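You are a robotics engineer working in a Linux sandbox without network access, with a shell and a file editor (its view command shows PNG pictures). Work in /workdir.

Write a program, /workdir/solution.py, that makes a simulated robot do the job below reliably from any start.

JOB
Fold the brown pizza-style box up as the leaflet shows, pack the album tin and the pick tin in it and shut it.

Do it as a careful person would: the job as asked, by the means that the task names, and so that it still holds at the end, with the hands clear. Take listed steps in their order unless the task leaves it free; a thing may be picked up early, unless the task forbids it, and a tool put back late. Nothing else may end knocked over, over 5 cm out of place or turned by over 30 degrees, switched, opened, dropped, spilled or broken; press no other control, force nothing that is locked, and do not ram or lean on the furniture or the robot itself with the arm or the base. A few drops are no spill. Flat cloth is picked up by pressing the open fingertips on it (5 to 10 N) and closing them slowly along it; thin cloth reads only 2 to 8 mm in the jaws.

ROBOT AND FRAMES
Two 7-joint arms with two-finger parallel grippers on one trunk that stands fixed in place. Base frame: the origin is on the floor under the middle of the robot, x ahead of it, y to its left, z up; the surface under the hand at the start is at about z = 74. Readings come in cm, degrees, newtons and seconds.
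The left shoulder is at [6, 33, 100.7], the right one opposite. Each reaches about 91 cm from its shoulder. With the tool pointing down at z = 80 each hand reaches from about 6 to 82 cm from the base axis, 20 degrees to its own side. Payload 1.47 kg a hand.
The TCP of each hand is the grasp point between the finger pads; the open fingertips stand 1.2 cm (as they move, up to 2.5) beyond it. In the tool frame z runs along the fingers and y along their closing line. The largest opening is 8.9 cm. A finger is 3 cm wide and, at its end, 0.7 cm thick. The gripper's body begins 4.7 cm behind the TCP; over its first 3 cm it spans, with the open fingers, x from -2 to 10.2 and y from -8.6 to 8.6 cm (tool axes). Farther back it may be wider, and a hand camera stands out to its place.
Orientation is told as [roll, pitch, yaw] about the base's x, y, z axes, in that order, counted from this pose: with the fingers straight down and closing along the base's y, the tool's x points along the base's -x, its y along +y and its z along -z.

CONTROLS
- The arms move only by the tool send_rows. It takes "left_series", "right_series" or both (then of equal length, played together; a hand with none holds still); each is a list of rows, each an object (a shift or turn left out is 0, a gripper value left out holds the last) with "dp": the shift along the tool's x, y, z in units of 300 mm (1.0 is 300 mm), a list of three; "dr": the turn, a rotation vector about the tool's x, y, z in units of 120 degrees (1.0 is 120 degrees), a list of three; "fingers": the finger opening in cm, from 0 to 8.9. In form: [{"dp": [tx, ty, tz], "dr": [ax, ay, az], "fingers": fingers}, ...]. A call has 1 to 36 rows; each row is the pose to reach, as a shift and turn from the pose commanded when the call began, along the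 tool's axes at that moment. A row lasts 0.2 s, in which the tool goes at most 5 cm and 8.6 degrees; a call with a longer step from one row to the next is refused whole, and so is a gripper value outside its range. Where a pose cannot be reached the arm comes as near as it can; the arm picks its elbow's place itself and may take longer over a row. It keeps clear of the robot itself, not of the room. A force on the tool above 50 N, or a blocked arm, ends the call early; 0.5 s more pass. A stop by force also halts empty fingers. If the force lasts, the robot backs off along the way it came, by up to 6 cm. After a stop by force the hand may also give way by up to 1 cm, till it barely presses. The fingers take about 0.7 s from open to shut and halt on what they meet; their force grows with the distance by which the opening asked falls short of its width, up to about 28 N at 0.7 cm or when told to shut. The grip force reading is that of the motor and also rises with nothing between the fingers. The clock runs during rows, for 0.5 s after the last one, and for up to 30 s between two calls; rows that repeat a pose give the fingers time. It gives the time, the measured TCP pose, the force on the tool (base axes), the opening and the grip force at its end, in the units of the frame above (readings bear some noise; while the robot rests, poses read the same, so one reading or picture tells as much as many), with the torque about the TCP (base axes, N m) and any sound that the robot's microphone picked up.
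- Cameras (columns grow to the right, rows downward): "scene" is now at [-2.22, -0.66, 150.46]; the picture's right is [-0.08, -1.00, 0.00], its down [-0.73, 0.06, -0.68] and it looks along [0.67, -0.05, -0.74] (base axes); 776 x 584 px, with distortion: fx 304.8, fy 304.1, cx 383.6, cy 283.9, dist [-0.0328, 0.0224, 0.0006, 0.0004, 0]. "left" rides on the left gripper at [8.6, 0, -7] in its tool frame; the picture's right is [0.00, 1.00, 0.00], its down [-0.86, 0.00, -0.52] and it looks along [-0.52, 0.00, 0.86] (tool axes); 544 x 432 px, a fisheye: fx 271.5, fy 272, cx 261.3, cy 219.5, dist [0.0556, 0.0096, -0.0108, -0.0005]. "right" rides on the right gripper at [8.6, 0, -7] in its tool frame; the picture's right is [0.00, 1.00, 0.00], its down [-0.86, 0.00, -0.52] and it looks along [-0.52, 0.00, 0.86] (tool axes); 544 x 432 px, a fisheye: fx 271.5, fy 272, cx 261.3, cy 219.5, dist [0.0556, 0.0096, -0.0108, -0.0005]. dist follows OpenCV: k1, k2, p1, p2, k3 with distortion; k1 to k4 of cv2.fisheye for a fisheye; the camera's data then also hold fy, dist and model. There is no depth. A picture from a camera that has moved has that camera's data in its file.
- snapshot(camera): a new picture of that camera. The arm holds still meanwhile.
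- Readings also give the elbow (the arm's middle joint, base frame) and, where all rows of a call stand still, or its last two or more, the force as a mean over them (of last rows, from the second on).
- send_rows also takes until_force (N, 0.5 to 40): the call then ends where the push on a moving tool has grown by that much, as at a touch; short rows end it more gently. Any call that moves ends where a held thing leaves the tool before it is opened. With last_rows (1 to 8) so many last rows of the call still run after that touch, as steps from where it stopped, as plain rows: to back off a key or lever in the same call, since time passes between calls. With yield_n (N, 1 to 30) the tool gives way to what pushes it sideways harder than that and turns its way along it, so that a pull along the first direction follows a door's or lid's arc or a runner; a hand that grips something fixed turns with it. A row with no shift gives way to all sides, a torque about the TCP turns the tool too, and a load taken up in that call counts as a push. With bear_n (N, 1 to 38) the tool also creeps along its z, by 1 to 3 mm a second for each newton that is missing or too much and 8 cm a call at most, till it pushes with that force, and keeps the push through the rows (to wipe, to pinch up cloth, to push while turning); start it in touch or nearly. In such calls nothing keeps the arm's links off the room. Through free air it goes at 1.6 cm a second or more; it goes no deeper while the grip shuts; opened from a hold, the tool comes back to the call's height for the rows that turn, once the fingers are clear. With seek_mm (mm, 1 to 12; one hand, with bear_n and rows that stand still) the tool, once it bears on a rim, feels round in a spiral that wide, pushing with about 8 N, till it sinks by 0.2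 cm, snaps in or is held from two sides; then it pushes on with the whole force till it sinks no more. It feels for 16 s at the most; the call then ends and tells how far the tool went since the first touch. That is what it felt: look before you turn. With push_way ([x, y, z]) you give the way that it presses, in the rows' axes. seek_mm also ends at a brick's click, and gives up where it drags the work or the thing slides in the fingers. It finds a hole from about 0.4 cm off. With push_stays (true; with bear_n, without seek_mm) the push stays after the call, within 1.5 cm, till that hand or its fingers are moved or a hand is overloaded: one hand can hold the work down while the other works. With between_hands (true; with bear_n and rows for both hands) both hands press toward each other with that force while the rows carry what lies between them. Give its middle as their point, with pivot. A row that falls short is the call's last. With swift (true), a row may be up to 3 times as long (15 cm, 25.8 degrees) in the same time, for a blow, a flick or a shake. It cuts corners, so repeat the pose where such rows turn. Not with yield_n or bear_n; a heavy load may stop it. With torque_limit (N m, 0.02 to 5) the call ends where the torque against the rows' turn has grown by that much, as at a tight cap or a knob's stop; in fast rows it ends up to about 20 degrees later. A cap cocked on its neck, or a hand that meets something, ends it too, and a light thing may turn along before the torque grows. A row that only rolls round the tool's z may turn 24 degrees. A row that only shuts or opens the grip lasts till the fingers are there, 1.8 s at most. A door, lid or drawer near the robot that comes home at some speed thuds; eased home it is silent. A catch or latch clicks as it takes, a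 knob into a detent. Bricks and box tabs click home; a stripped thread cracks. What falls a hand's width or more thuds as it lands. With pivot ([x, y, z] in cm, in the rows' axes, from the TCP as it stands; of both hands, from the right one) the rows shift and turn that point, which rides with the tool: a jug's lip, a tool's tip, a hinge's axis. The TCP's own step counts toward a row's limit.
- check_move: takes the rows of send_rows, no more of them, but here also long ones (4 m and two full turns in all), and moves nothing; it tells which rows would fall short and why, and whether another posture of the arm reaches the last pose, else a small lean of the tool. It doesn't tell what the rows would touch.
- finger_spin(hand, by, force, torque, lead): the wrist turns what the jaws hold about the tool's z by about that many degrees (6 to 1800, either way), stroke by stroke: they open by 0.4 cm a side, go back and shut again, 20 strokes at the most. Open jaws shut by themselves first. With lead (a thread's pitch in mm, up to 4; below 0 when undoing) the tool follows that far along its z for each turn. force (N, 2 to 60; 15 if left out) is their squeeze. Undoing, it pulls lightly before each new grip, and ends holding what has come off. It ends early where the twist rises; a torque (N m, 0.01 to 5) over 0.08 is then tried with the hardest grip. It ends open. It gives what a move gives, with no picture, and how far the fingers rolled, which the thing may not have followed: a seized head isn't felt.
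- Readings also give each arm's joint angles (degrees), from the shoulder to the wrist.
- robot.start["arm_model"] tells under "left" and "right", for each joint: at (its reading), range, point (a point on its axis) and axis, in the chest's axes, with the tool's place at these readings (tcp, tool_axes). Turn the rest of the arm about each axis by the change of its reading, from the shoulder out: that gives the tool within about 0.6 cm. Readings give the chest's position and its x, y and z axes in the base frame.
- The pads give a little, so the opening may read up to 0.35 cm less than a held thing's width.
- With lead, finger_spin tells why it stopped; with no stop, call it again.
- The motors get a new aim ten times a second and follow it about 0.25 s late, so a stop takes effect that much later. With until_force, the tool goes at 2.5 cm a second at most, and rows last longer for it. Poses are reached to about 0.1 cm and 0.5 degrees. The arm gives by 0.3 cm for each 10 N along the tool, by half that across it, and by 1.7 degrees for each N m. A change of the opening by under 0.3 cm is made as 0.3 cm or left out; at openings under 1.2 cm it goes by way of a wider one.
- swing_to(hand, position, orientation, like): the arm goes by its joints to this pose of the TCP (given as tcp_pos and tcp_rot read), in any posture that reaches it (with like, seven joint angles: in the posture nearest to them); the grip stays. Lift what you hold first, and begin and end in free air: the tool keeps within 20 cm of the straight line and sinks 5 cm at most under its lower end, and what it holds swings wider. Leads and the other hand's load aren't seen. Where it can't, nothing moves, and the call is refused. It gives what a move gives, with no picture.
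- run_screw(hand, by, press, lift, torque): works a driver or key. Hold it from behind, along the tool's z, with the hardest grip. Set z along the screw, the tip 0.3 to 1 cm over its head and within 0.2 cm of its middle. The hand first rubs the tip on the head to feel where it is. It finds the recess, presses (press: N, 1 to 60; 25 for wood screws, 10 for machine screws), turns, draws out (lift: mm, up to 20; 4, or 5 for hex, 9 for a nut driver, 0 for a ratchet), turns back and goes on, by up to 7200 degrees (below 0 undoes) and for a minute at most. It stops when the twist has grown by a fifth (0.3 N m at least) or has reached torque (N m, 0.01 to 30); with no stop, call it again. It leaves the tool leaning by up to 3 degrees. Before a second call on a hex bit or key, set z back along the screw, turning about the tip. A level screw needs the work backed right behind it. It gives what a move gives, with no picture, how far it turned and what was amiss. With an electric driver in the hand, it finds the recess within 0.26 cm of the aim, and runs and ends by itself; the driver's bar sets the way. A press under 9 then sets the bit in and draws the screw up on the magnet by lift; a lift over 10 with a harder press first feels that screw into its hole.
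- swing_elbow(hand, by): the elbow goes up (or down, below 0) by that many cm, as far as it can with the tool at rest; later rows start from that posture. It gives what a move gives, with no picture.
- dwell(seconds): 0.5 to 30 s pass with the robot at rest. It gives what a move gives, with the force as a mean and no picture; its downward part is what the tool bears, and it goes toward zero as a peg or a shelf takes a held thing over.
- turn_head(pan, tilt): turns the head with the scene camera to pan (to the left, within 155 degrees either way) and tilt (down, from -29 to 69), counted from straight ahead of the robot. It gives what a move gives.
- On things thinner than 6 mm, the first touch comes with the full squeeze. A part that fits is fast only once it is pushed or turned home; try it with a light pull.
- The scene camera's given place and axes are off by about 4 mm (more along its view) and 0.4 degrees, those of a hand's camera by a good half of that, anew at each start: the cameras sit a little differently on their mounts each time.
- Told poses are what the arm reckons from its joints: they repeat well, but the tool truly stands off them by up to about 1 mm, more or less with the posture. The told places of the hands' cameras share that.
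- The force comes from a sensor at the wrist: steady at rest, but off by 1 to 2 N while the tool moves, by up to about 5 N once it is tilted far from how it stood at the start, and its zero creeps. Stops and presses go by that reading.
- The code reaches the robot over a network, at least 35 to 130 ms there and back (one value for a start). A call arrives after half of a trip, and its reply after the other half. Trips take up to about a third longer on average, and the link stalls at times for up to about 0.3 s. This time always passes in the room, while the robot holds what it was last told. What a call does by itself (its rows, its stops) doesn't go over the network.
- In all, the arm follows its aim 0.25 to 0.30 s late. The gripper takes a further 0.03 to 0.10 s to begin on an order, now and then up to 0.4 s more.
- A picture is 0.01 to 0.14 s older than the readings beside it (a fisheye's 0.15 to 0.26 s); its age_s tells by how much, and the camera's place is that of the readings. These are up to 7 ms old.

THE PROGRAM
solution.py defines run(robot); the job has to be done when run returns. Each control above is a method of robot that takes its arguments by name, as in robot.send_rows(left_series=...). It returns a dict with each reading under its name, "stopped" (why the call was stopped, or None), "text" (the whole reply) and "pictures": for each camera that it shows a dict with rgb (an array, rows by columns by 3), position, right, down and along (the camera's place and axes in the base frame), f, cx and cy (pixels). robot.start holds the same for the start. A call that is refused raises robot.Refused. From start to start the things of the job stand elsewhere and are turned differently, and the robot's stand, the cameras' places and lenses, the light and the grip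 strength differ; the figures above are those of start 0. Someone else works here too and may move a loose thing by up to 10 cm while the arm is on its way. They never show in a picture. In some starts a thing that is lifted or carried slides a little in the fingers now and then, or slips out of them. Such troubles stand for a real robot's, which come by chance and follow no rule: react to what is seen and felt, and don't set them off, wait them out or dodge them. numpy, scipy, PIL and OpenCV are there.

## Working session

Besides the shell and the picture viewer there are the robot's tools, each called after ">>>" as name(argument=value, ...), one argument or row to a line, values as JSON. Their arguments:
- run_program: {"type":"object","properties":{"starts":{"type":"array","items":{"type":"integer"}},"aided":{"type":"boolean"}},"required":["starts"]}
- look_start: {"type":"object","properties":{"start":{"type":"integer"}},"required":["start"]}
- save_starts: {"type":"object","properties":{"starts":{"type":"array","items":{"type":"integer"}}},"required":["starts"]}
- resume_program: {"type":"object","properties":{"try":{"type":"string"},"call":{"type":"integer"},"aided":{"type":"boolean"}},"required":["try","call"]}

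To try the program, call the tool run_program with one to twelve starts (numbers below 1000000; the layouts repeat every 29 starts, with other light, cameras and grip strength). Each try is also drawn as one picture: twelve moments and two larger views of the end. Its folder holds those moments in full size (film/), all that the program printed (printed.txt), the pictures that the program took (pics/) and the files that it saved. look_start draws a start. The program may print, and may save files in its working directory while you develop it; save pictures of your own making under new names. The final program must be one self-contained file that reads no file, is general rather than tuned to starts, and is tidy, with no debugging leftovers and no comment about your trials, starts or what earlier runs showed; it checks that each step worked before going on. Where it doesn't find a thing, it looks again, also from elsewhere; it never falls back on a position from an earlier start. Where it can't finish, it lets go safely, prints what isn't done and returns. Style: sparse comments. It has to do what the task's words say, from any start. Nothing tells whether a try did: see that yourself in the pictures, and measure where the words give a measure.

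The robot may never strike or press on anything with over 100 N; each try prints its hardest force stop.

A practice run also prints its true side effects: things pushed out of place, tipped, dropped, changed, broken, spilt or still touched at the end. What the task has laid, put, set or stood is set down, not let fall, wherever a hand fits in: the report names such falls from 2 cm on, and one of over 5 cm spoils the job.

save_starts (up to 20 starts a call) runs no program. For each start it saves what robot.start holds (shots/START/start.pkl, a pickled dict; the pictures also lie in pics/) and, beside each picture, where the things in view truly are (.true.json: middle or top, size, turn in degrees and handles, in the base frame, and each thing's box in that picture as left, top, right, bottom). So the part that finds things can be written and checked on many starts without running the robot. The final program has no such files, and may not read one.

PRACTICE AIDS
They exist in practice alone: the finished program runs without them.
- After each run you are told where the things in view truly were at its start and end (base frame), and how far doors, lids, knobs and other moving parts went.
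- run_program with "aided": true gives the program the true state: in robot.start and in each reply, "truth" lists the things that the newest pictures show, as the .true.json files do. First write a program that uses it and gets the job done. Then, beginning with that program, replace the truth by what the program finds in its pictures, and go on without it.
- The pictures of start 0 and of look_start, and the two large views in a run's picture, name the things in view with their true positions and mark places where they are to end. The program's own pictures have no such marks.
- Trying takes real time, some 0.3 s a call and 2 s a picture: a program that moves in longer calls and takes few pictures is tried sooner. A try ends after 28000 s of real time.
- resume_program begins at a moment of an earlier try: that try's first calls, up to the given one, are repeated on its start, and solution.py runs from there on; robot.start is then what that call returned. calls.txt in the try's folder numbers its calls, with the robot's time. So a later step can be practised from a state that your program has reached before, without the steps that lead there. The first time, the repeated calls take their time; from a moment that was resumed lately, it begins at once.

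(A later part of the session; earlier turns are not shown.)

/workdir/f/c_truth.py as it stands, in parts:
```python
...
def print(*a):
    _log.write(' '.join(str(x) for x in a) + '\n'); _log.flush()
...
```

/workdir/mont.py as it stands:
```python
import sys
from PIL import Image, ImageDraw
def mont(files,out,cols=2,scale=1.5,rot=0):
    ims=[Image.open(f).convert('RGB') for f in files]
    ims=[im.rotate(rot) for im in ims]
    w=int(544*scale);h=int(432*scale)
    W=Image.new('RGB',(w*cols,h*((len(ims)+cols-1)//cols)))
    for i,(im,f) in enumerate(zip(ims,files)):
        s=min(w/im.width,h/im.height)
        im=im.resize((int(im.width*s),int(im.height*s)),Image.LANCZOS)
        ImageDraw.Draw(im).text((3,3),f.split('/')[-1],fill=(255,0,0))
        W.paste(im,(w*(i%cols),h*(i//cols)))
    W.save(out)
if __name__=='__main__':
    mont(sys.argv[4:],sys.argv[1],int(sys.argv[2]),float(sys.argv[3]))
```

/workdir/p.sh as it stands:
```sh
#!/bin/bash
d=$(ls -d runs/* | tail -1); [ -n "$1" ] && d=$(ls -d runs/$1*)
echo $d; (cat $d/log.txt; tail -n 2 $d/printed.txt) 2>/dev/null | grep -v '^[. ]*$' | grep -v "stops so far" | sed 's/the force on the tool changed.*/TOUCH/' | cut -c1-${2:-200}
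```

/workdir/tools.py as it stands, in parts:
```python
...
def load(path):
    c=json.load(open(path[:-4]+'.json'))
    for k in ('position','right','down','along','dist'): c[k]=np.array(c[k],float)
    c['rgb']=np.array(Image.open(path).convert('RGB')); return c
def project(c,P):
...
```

```bash
cd /workdir; d=runs/044_start0/pics; python3 mont.py /tmp/m.png 3 0.95 $d/345_right.png $d/351_right.png $d/353_right.png $d/355_right.png $d/359_right.png $d/374_left.png; ./p.sh 039 | tail -22; ./p.sh 040 | tail -22
```

```text
   TRUTH BOX [53.6, -0.1, 74.1] -180.0 t0 BW=90 FLAP=98 FW=90 IW=97 LID=76 WT=82 lbe=92 llw=92 ls=91 rbe=95 rlw=92 rs=91
79 21 [-0.8  1.4  0.4] [ 1.4 -2.1  0.5]
   TRUTH BOX [53.6, 0.0, 74.1] -180.0 t0 BW=90 FLAP=97 FW=90 IW=97 LID=79 WT=82 lbe=92 llw=92 ls=91 rbe=95 rlw=92 rs=91
82 14 [-0.5  0.1  0. ] [ 1.5 -0.9  0.6]
   TRUTH BOX [53.6, 0.3, 74.1] -180.0 t0 BW=87 FLAP=93 FW=90 IW=97 LID=85 WT=82 lbe=92 llw=92 ls=91 rbe=94 rlw=92 rs=91
85 8 [-0.2  0.4  0.6] [ 1.5 -1.   0.7]
   TRUTH BOX [53.7, 0.4, 74.1] -180.0 t0 BW=87 FLAP=91 FW=90 IW=97 LID=88 WT=82 lbe=90 llw=92 ls=91 rbe=91 rlw=92 rs=91
88 1 [-0.4  0.4  0.1] [ 1.5 -1.1  0.7]
   TRUTH BOX [53.7, 0.5, 74.1] -180.0 t0 BW=88 FLAP=89 FW=90 IW=97 LID=91 WT=82 lbe=90 llw=92 ls=91 rbe=91 rlw=92 rs=91
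90.5 -5 [-0.3  0.4  0.3] [ 1.6 -1.2  0.5]
   TRUTH BOX [53.7, 0.5, 74.1] -180.0 t0 BW=88 FLAP=86 FW=90 IW=97 LID=94 WT=82 lbe=90 llw=92 ls=91 rbe=90 rlw=92 rs=91
88 [-0.5  0.2 -0.3] [ 1.6 -1.2  0.3]
   TRUTH BOX [53.7, 0.5, 74.1] -180.0 t0 BW=88 FLAP=86 FW=90 IW=97 LID=94 WT=82 lbe=90 lfe=90 llw=92 rbe=90 rlw=92 rs=91
85 [-0.8  0.  -0.3] [ 1.6 -1.3  0.5]
   TRUTH BOX [53.7, 0.5, 74.1] -180.0 t0 BW=88 FLAP=86 FW=90 IW=97 LID=94 WT=82 lbe=90 llw=92 ls=91 rbe=90 rlw=92 rs=91
80 [-0.7  0.3 -0.4] [ 1.6 -1.3  0.5]
   TRUTH BOX [53.7, 0.5, 74.1] -180.0 t0 BW=88 FLAP=86 FW=90 IW=97 LID=94 WT=82 lbe=90 llw=92 ls=91 rbe=90 rlw=92 rs=91
   TRUTH BOX [53.7, 0.5, 74.1] -180.0 t0 BW=88 FLAP=86 FW=90 IW=97 LID=94 WT=82 lbe=90 llw=92 ls=91 rbe=90 rlw=92 rs=91
   TRUTH BOX [53.7, 0.5, 74.1] -180.0 t0 BW=88 FLAP=86 FW=90 IW=97 LID=94 WT=82 lbe=90 llw=92 ls=91 rbe=90 rlw=92 rs=91
   TRUTH BOX [53.7, 0.5, 74.1] -180.0 t0 BW=88 FLAP=86 FW=90 IW=97 LID=94 WT=82 lbe=90 llw=92 ls=91 rbe=90 rlw=92 rs=91
   TRUTH BOX [53.7, 0.5, 74.1] -180.0 t0 BW=88 FLAP=86 FW=90 IW=97 LID=94 WT=82 lbe=90 llw=92 ls=91 rbe=90 rlw=92 rs=91
   TRUTH BOX [53.7, 0.5, 74.1] -180.0 t0 BW=88 FLAP=86 FW=90 IW=97 LID=94 WT=82 lbe=90 llw=92 ls=91 rbe=90 rlw=92 rs=91
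71 102 [-1.5  8.8  4.6] [ 1.2 -9.4  1.1] None
   TRUTH BOX [53.7, 0.0, 74.1] 179.0 t0 BW=84 FLAP=89 FW=90 IW=97 LID=65 WT=82 lbe=92 lfe=90 llw=92 rbe=92 rlw=92 rs=89
75 101 [-0.8  8.3  3.2] [ 1.5 -9.3  0.9] None
   TRUTH BOX [53.7, 0.0, 74.1] 179.0 t0 BW=85 FLAP=87 FW=90 IW=97 LID=68 WT=82 lbe=89 lfe=90 llw=92 rbe=89 rlw=92 rs=89
79 21 [-1.4 10.2  4.3] [ 1.7 -9.2  1. ] None
   TRUTH BOX [53.8, -0.1, 74.1] 179.0 t0 BW=85 FLAP=86 FW=90 IW=97 LID=70 WT=82 lbe=89 lfe=90 llw=92 rbe=89 rlw=92 rs=89
82 14 [-0.8 13.   5.6] [  1.6 -12.2   1.5] None
   TRUTH BOX [53.8, -0.3, 74.1] 179.0 t0 BW=85 FLAP=79 FW=90 IW=97 LID=71 WT=82 lbe=89 lfe=90 llw=92 rbe=89 rlw=91 rs=89
84 8 [-1.1 15.1  6.1] [  1.  -14.    2.1] None
   TRUTH BOX [53.8, -0.4, 74.4] 179.0 t2 BW=86 FLAP=75 FW=90 IW=97 LID=74 WT=82 lbe=89 lfe=90 llw=91 rbe=89 rlw=91 rs=89
86 3 [-1.5  3.4  2.2] [ 2.  -4.   0.6] None
   TRUTH BOX [53.6, 0.0, 74.1] 180.0 t0 BW=90 FLAP=98 FW=90 IW=97 LID=74 WT=82 lbe=90 lfe=90 llw=91 rbe=90 rlw=91 rs=89
88 0 [-1.9  2.9  4.5] [ 1.9 -4.2  0.5] None
   TRUTH BOX [53.6, 0.0, 74.1] 180.0 t0 BW=89 FLAP=96 FW=90 IW=97 LID=81 WT=82 lbe=90 lfe=90 llw=91 rbe=90 rlw=91 rs=89
85 [-0.9 -0.2 -0.7] [ 1.5 -1.   0.5]
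   TRUTH BOX [53.5, 0.2, 74.1] 180.0 t0 BW=89 FLAP=89 FW=90 IW=96 LID=91 WT=84 lbe=90 lfe=90 llw=91 rbe=90 rlw=91 rs=89
80 [-0.6  0.3 -0.3] [ 1.5 -1.   0.5]
   TRUTH BOX [53.5, 0.2, 74.1] 180.0 t0 BW=89 FLAP=89 FW=90 IW=96 LID=91 WT=84 lbe=90 lfe=90 llw=91 rbe=90 rlw=91 rs=89
   TRUTH BOX [53.5, 0.2, 74.1] 180.0 t0 BW=89 FLAP=89 FW=90 IW=96 LID=91 WT=84 lbe=90 llw=91 ls=89 rbe=90 rlw=91 rs=89
   TRUTH BOX [53.5, 0.2, 74.1] 180.0 t0 BW=89 FLAP=89 FW=90 IW=96 LID=91 WT=84 lbe=90 llw=91 ls=89 rbe=90 rlw=91 rs=89
   TRUTH BOX [53.5, 0.2, 74.1] 180.0 t0 BW=89 FLAP=89 FW=90 IW=96 LID=91 WT=84 lbe=90 llw=91 ls=89 rbe=90 rlw=91 rs=89
   TRUTH BOX [53.5, 0.2, 74.1] 180.0 t0 BW=89 FLAP=89 FW=90 IW=96 LID=91 WT=84 lbe=90 llw=91 ls=89 rbe=90 rlw=91 rs=89
```

View /tmp/m.png

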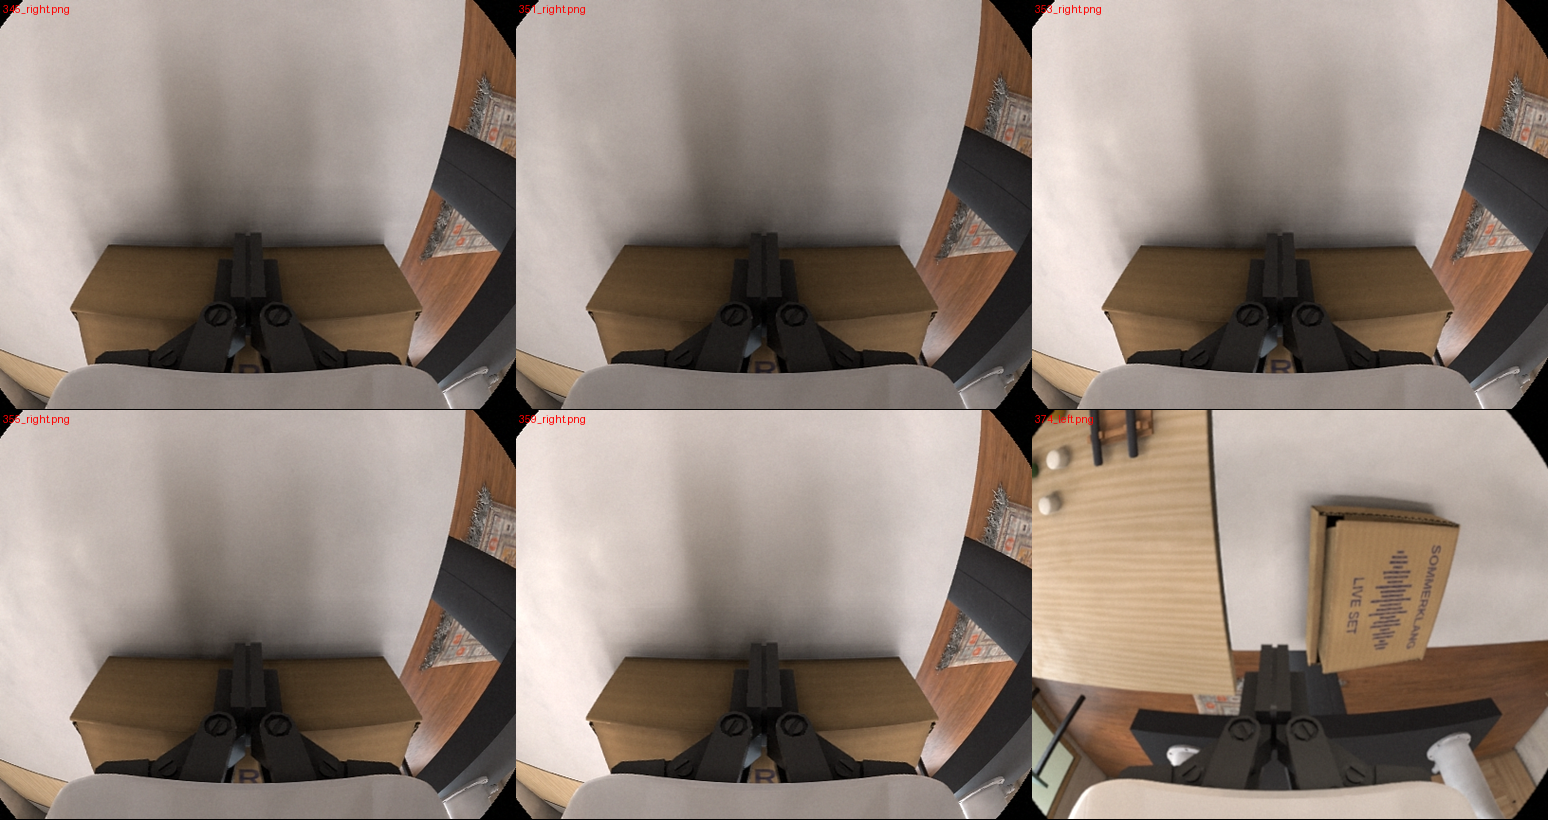

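```bash
cd /workdir; grep -l -i click runs/*/log.txt runs/*/printed.txt; for r in $(grep -l -i click runs/*/log.txt | tail -2); do echo $r; grep -i -B8 -A5 click $r | cut -c1-170 | head -40; done; ./p.sh 039 | head -24 | cut -c1-130
```

```text
runs/027_start0/log.txt
runs/027_start0/log.txt
     r [45.85, -18.78, 77.77] [-9.8, 0.0, 176.6] err [0.1  0.03 0.07] F [2.1, 2.7, 6.5] w 1.56 28.0 q [ 17  11   0 141  21  26   2]
   TRUTH BOX [46.2, -11.2, 74.1] -3.0 t0 BW=0 FW=89 IW=103 LID=-0 WT=69 lbe=82 llw=0 ls=88 rbe=88 rfe=90 rlw=0 rs=88
[271.6] tilt -2 1.3 stop=None 
     r [45.87, -18.63, 77.68] [1.6, 0.1, 176.4] err [ 0.09 -0.36 -0.07] F [0.4, -6.2, 6.9] w 0.95 20.1 q [ 26  12  -6 138  -1  30  25]
   TRUTH BOX [46.2, -11.2, 74.1] -3.0 t0 BW=0 FW=90 IW=109 LID=-0 WT=71 lbe=82 llw=0 ls=88 rbe=88 rfe=90 rlw=0 rs=88
[273.4] tilt 10 1.5 stop=None 
     r [45.8, -18.97, 77.63] [-7.7, 0.0, 176.7] err [ 0.07  0.12 -0.28] F [2.3, 4.3, 1.6] w 1.39 25.9 q [ 18  11  -1 141  17  26   6]
   TRUTH BOX [46.1, -11.4, 74.1] -3.0 t0 BW=0 FW=90 IW=108 LID=-0 WT=70 lbe=82 llw=0 ls=88 rbe=88 rfe=90 rlw=0 rs=88
   NOTE ['heard: click, click']
[275.1] tilt -2 1.6 stop=None {'heard': 'click, click'}
     r [45.74, -18.76, 77.66] [1.7, 0.0, 176.2] err [-0.04 -0.4  -0.39] F [2.2, -5.8, 0.1] w 0.95 26.2 q [ 26  12  -6 138  -1  31  25]
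   TRUTH BOX [46.1, -11.4, 74.2] -4.0 t0 BW=0 FW=90 IW=100 LID=-0 WT=80 lbe=82 llw=0 ls=89 rbe=88 rfe=90 rlw=0 rs=89
[276.9] tilt 8 1.7 stop=None 
     r [45.7, -18.99, 77.62] [-5.4, -0.1, 176.4] err [-0.04  0.01 -0.51] F [1.8, 3.2, 0.2] w 1.29 28.1 q [ 20  11  -2 141  12  27  11]
   TRUTH BOX [46.1, -11.5, 74.1] -4.0 t0 BW=0 FW=90 IW=100 LID=-0 WT=80 lbe=82 llw=0 ls=89 rbe=88 rfe=90 rlw=0 rs=89
runs/039_start0
   TRUTH BOX [53.5, -0.1, 74.1] 180.0 t0 BW=40 FLAP=50 FW=90 IW=98 LID=-0 WT=82 lbe=92 llw=92 ls=89 rbe=95 rlw=92 rs=89
[485.4] hold stop=None 
     l [53.6, 7.74, 82.44] [0.5, -45.4, -90.6] err [ 0.1  -0.2  -0.33] F [-6.2, 1.8, 11.7] w 0.0 21.6 q [ 11  23   4 120  67  47  
   TRUTH BOX [53.6, -0.1, 74.2] 180.0 t0 BW=87 FLAP=50 FW=90 IW=97 LID=5 WT=82 lbe=92 llw=92 ls=89 rbe=95 rlw=92 rs=89
[492.4] half stop=None 
     l [53.63, 7.84, 82.43] [0.7, -45.3, -90.7] err [ 0.03  0.1  -0.01] F [-4.4, 1.2, 10.8] w 0.0 22.2 q [ 11  23   4 120  67  47 
     r [53.45, -2.31, 87.34] [0.2, -39.8, 90.0] err [-0.05  0.04  0.  ] F [1.1, -2.3, 1.4] w 0.0 22.2 q [ 42  20 -21 116  64  49  
   TRUTH BOX [53.6, -0.1, 74.2] 180.0 t0 BW=90 FLAP=50 FW=90 IW=97 LID=50 WT=82 lbe=92 llw=92 ls=89 rbe=95 rlw=92 rs=89
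[494.0] alone stop=None 
     l [53.53, 10.94, 82.83] [0.2, -45.0, -90.1] err [-0.1  0.1 -0.6] F [-1.2, 0.4, -1.6] w 0.0 22.8 q [  9  21   2 122  65  49  5
     r [53.44, -2.29, 87.31] [0.2, -39.9, 90.1] err [-0.06  0.06 -0.03] F [1.1, -1.6, 1.4] w 0.0 21.8 q [ 42  20 -21 116  64  49  
   TRUTH BOX [53.6, 1.0, 74.1] -180.0 t0 BW=90 FLAP=50 FW=90 IW=97 LID=46 WT=82 lbe=92 llw=92 ls=89 rbe=95 rlw=92 rs=89
[498.8] above stop=None 
     l [53.94, 5.49, 92.72] [20.8, -0.3, -179.0] err [ 0.44  0.9  -0.64] F [0.8, 14.9, 0.1] w 4.28 8.7 q [ 16  12   8 112  23  49 
     r [53.85, -3.35, 87.86] [0.0, -40.3, 89.5] err [ 0.35 -1.    0.52] F [-2.8, -16.1, 10.7] w 0.0 22.5 q [ 41  19 -22 116  64  5
[501.5] taken stop=None 
     l [54.14, 5.85, 91.0] [23.5, 0.3, -179.6] err [0.64 0.6  1.64] F [-8.6, 17.0, 31.8] w 4.73 22.4 q [ 14  14   9 114  27  46   
     r [53.8, -2.88, 87.58] [0.0, -40.0, 89.4] err [ 0.3  -0.53  0.24] F [3.9, -7.0, 3.0] w 0.0 22.0 q [ 41  20 -21 116  64  50  6
   TRUTH BOX [54.2, 2.2, 74.1] -180.0 t0 BW=76 FLAP=66 FW=90 IW=97 LID=57 WT=82 lbe=94 llw=92 ls=90 rbe=96 rlw=93 rs=90
   TRUTH BOX [54.3, 0.6, 74.1] -180.0 t0 BW=79 FLAP=60 FW=90 IW=97 LID=58 WT=82 lbe=97 llw=92 ls=90 rbe=98 rlw=93 rs=91
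[505.1] backed stop=None 
     l [54.21, 5.47, 90.28] [22.8, 0.7, -179.4] err [0.71 0.22 0.92] F [2.2, 7.7, 17.0] w 4.32 11.4 q [ 15  14   9 114  26  44   6
     r [53.45, -9.97, 78.89] [0.5, -0.2, 89.7] err [-0.05 -0.6  -0.04] F [-0.6, -9.5, 2.3] w 0.0 22.0 q [ 57  30 -33 114  24  44 1
```

```bash
cd /workdir; cat > lk.py <<'E'
import pickle, numpy as np, cv2
def ld(path):
    d=pickle.load(open(path,'rb'))
    for c,p in d['pics'].items():
        p['rgb']=cv2.imdecode(p.pop('png'),1)
    return d
def sheet(ims,cols,out,scale=1):
    h=max(i.shape[0] for i in ims); w=max(i.shape[1] for i in ims)
    W=np.zeros((h*((len(ims)+cols-1)//cols),w*cols,3),np.uint8)
    for k,i in enumerate(ims):
        if i.ndim==2: i=np.dstack([i]*3)
        W[h*(k//cols):h*(k//cols)+i.shape[0],w*(k%cols):w*(k%cols)+i.shape[1]]=i
    if scale!=1: W=cv2.resize(W,None,fx=scale,fy=scale,interpolation=cv2.INTER_AREA if scale<1 else cv2.INTER_CUBIC)
    cv2.imwrite(out,W[...,::-1])
E
python3 - <<'E'
from lk import *
ims=[]
for f in ['043_start0/look03','043_start0/look06','043_start0/look09','043_start0/look11','043_start0/look13','044_start0/look11']:
    d=ld('runs/'+f+'.pkl'); ims+=[d['pics']['left']['rgb'],d['pics']['right']['rgb']]
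print({k:v for k,v in d['pics']['left'].items() if k!='rgb'})
sheet(ims,4,'/tmp/m.png',0.9)
E
```

```text
{'position': array([ 64.1 ,  11.94, 103.99]), 'right': array([-0.0013, -1.    ,  0.0014]), 'down': array([-0.8553,  0.0018,  0.5181]), 'along': array([-5.180e-01, -5.000e-04, -8.553e-01]), 'f': 271.5, 'cx': 261.3, 'cy': 219.5, 'fy': 272.0, 'dist': array([ 0.0556,  0.0096, -0.0108, -0.0005]), 'model': 'fisheye', 'age_s': 0.193}
```

View /tmp/m.png

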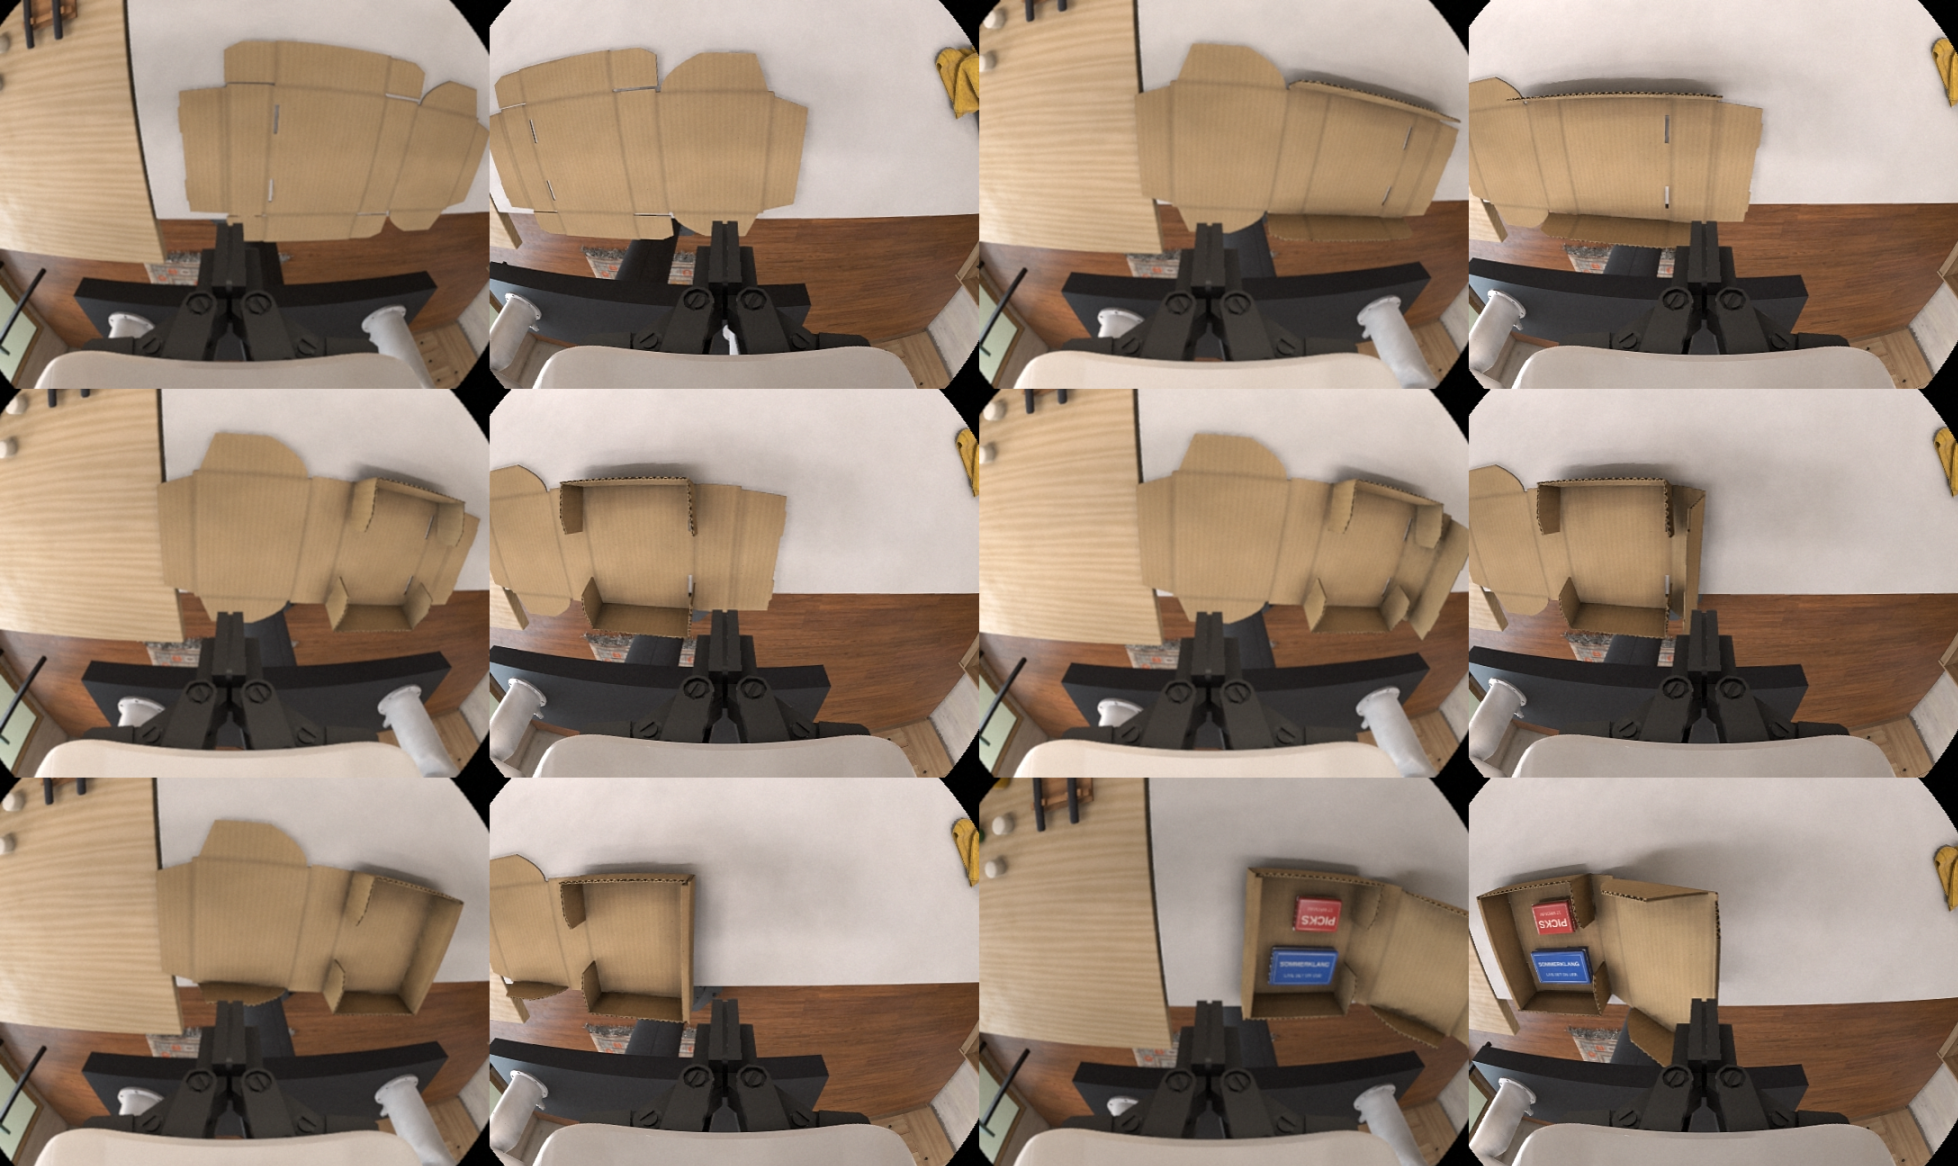

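```bash
cd /workdir; python3 - <<'E'
from lk import *
a=ld('runs/043_start0/look03.pkl')['pics']; b=ld('runs/043_start0/look09.pkl')['pics']
ims=[a['left']['rgb'][30:190,180:400],a['right']['rgb'][30:190,130:350],b['left']['rgb'][70:290,324:544][:160],b['right']['rgb'][70:290,60:280][:160]]
sheet(ims,2,'/tmp/m.png',3.5)
E
```

```text
(no output)
```

View /tmp/m.png

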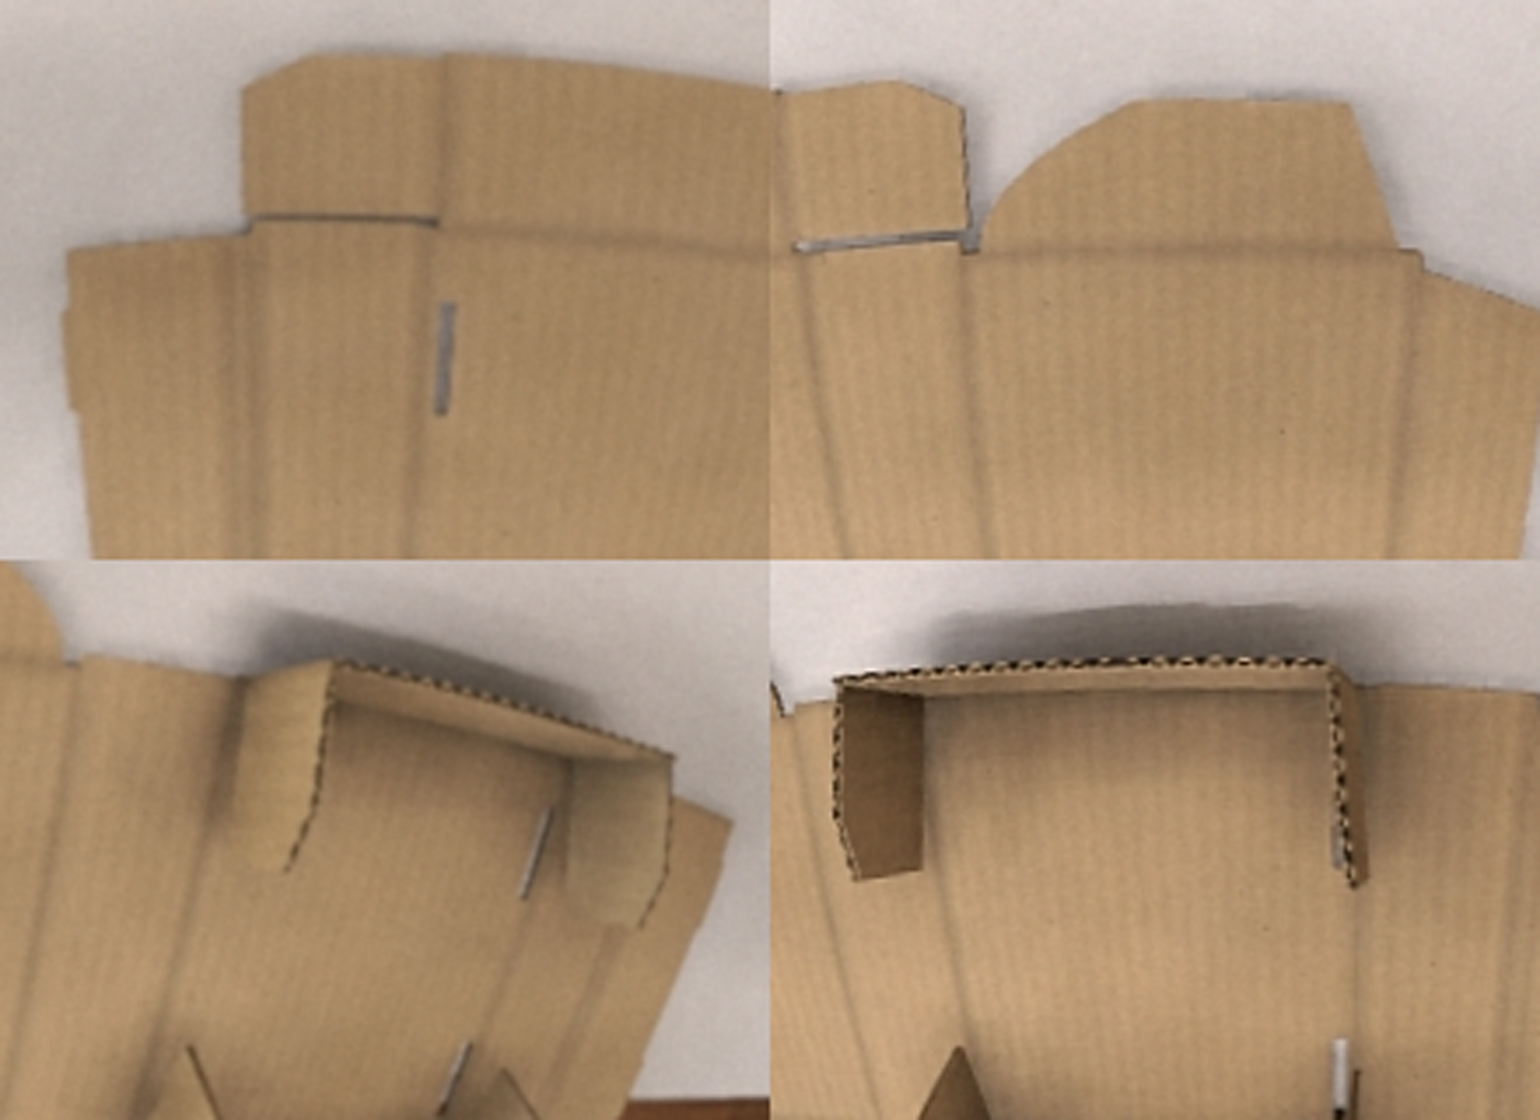

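```bash
cd /workdir; python3 - <<'E'
import pickle, json, numpy as np, glob
from tools import project
np.set_printoptions(precision=2,suppress=True,linewidth=200)
print(sorted(glob.glob('shots/0/*')+glob.glob('shots/0/pics/*')))
for s in range(0,29,2):
    st=pickle.load(open(f'shots/{s}/start.pkl','rb'))
    T=json.load(open(glob.glob(f'shots/{s}/pics/*scene.true.json')[0]))
    if isinstance(T,dict): T=T['things']
    T={t['name']:t for t in T}
    b=np.array(T['brown pizza-style box']['centre'])
    row=[]
    for cam in ('scene','right'):
        c=st['pictures'][cam]; 
        def col(P):
            uv=project(c,np.array(P,float)).round().astype(int)
            if not(3<uv[0]<c['rgb'].shape[1]-3 and 3<uv[1]<c['rgb'].shape[0]-3): return np.zeros(3)
            p=np.log(np.median(c['rgb'][uv[1]-1:uv[1]+2,uv[0]-1:uv[0]+2].reshape(-1,3),0)+4.); return np.array([p[1],p[0]-p[2],p[0]-p[1]])
        row+=[col(b),col([46,-52,74])]
        if cam=='scene': row+=[col([45,60,74]),col(T['album tin']['centre']) if 'album tin' in T else np.zeros(3),col(T['pick tin']['centre']) if 'pick tin' in T else np.zeros(3)]
    print(s,*row)
E
```

```text
['shots/0/pics', 'shots/0/pics/000_left.json', 'shots/0/pics/000_left.png', 'shots/0/pics/000_left.true.json', 'shots/0/pics/000_right.json', 'shots/0/pics/000_right.png', 'shots/0/pics/000_right.true.json', 'shots/0/pics/000_scene.json', 'shots/0/pics/000_scene.png', 'shots/0/pics/000_scene.true.json', 'shots/0/start.pkl']
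0 [4.96 0.4  0.16] [5.06 0.02 0.01] [5.14 0.32 0.12] [ 4.71 -0.73 -0.3 ] [4.25 0.89 0.81] [5.23 0.45 0.19] [5.35 0.08 0.05]
2 [4.89 0.41 0.13] [ 5.1  -0.02 -0.01] [5.21 0.31 0.1 ] [ 4.5  -1.02 -0.46] [4.61 0.62 0.57] [5.18 0.37 0.15] [ 5.46 -0.01  0.  ]
4 [5.08 0.48 0.16] [5.35 0.07 0.  ] [5.37 0.34 0.1 ] [ 5.16 -0.31 -0.11] [4.6  0.9  0.75] [5.29 0.48 0.19] [5.54 0.08 0.02]
6 [4.98 0.51 0.18] [5.16 0.11 0.03] [5.09 0.42 0.14] [ 4.87 -0.52 -0.22] [5.03 0.46 0.38] [5.18 0.5  0.17] [5.35 0.13 0.03]
8 [4.9  0.48 0.19] [5.12 0.08 0.04] [5.21 0.37 0.15] [ 4.75 -0.68 -0.25] [4.75 0.62 0.55] [5.07 0.46 0.16] [5.22 0.07 0.02]
10 [5.06 0.45 0.15] [5.2  0.06 0.01] [5.18 0.37 0.12] [ 4.91 -0.6  -0.25] [4.2  1.11 0.95] [5.19 0.45 0.16] [5.18 0.07 0.02]
12 [5.04 0.56 0.22] [5.15 0.17 0.08] [5.19 0.46 0.19] [ 4.93 -0.43 -0.15] [4.65 0.83 0.71] [5.06 0.48 0.18] [5.34 0.11 0.04]
14 [5.   0.45 0.18] [5.18 0.06 0.04] [5.08 0.38 0.16] [ 4.63 -0.89 -0.36] [4.14 0.84 0.75] [5.02 0.4  0.15] [5.16 0.02 0.01]
16 [5.12 0.45 0.15] [5.23 0.06 0.01] [5.22 0.38 0.13] [ 4.89 -0.67 -0.27] [4.39 0.81 0.73] [5.1  0.47 0.17] [5.2  0.08 0.02]
18 [5.02 0.39 0.11] [5.   0.14 0.03] [5.12 0.3  0.07] [ 5.25 -0.32 -0.14] [4.41 0.87 0.78] [5.23 0.36 0.13] [5.02 0.36 0.12]
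20 [5.1  0.43 0.15] [5.4  0.01 0.  ] [5.37 0.32 0.11] [ 5.19 -0.47 -0.19] [4.71 0.73 0.68] [5.2  0.47 0.19] [5.48 0.06 0.04]
22 [5.13 0.5  0.17] [5.28 0.1  0.04] [5.29 0.44 0.16] [ 5.34 -0.16 -0.01] [4.54 0.95 0.79] [5.12 0.43 0.14] [5.25 0.05 0.01]
24 [5.07 0.45 0.16] [5.2  0.07 0.03] [5.11 0.39 0.14] [ 4.74 -0.85 -0.37] [4.83 0.63 0.56] [5.08 0.45 0.18] [5.21 0.07 0.03]
26 [4.88 0.5  0.17] [4.98 0.08 0.03] [5.04 0.43 0.13] [ 5.25 -0.14 -0.05] [4.77 0.59 0.5 ] [5.03 0.5  0.18] [5.15 0.1  0.03]
28 [5.04 0.5  0.17] [5.16 0.09 0.02] [5.16 0.42 0.14] [ 5.12 -0.37 -0.16] [4.53 0.84 0.71] [5.12 0.51 0.18] [5.24 0.13 0.05]
```

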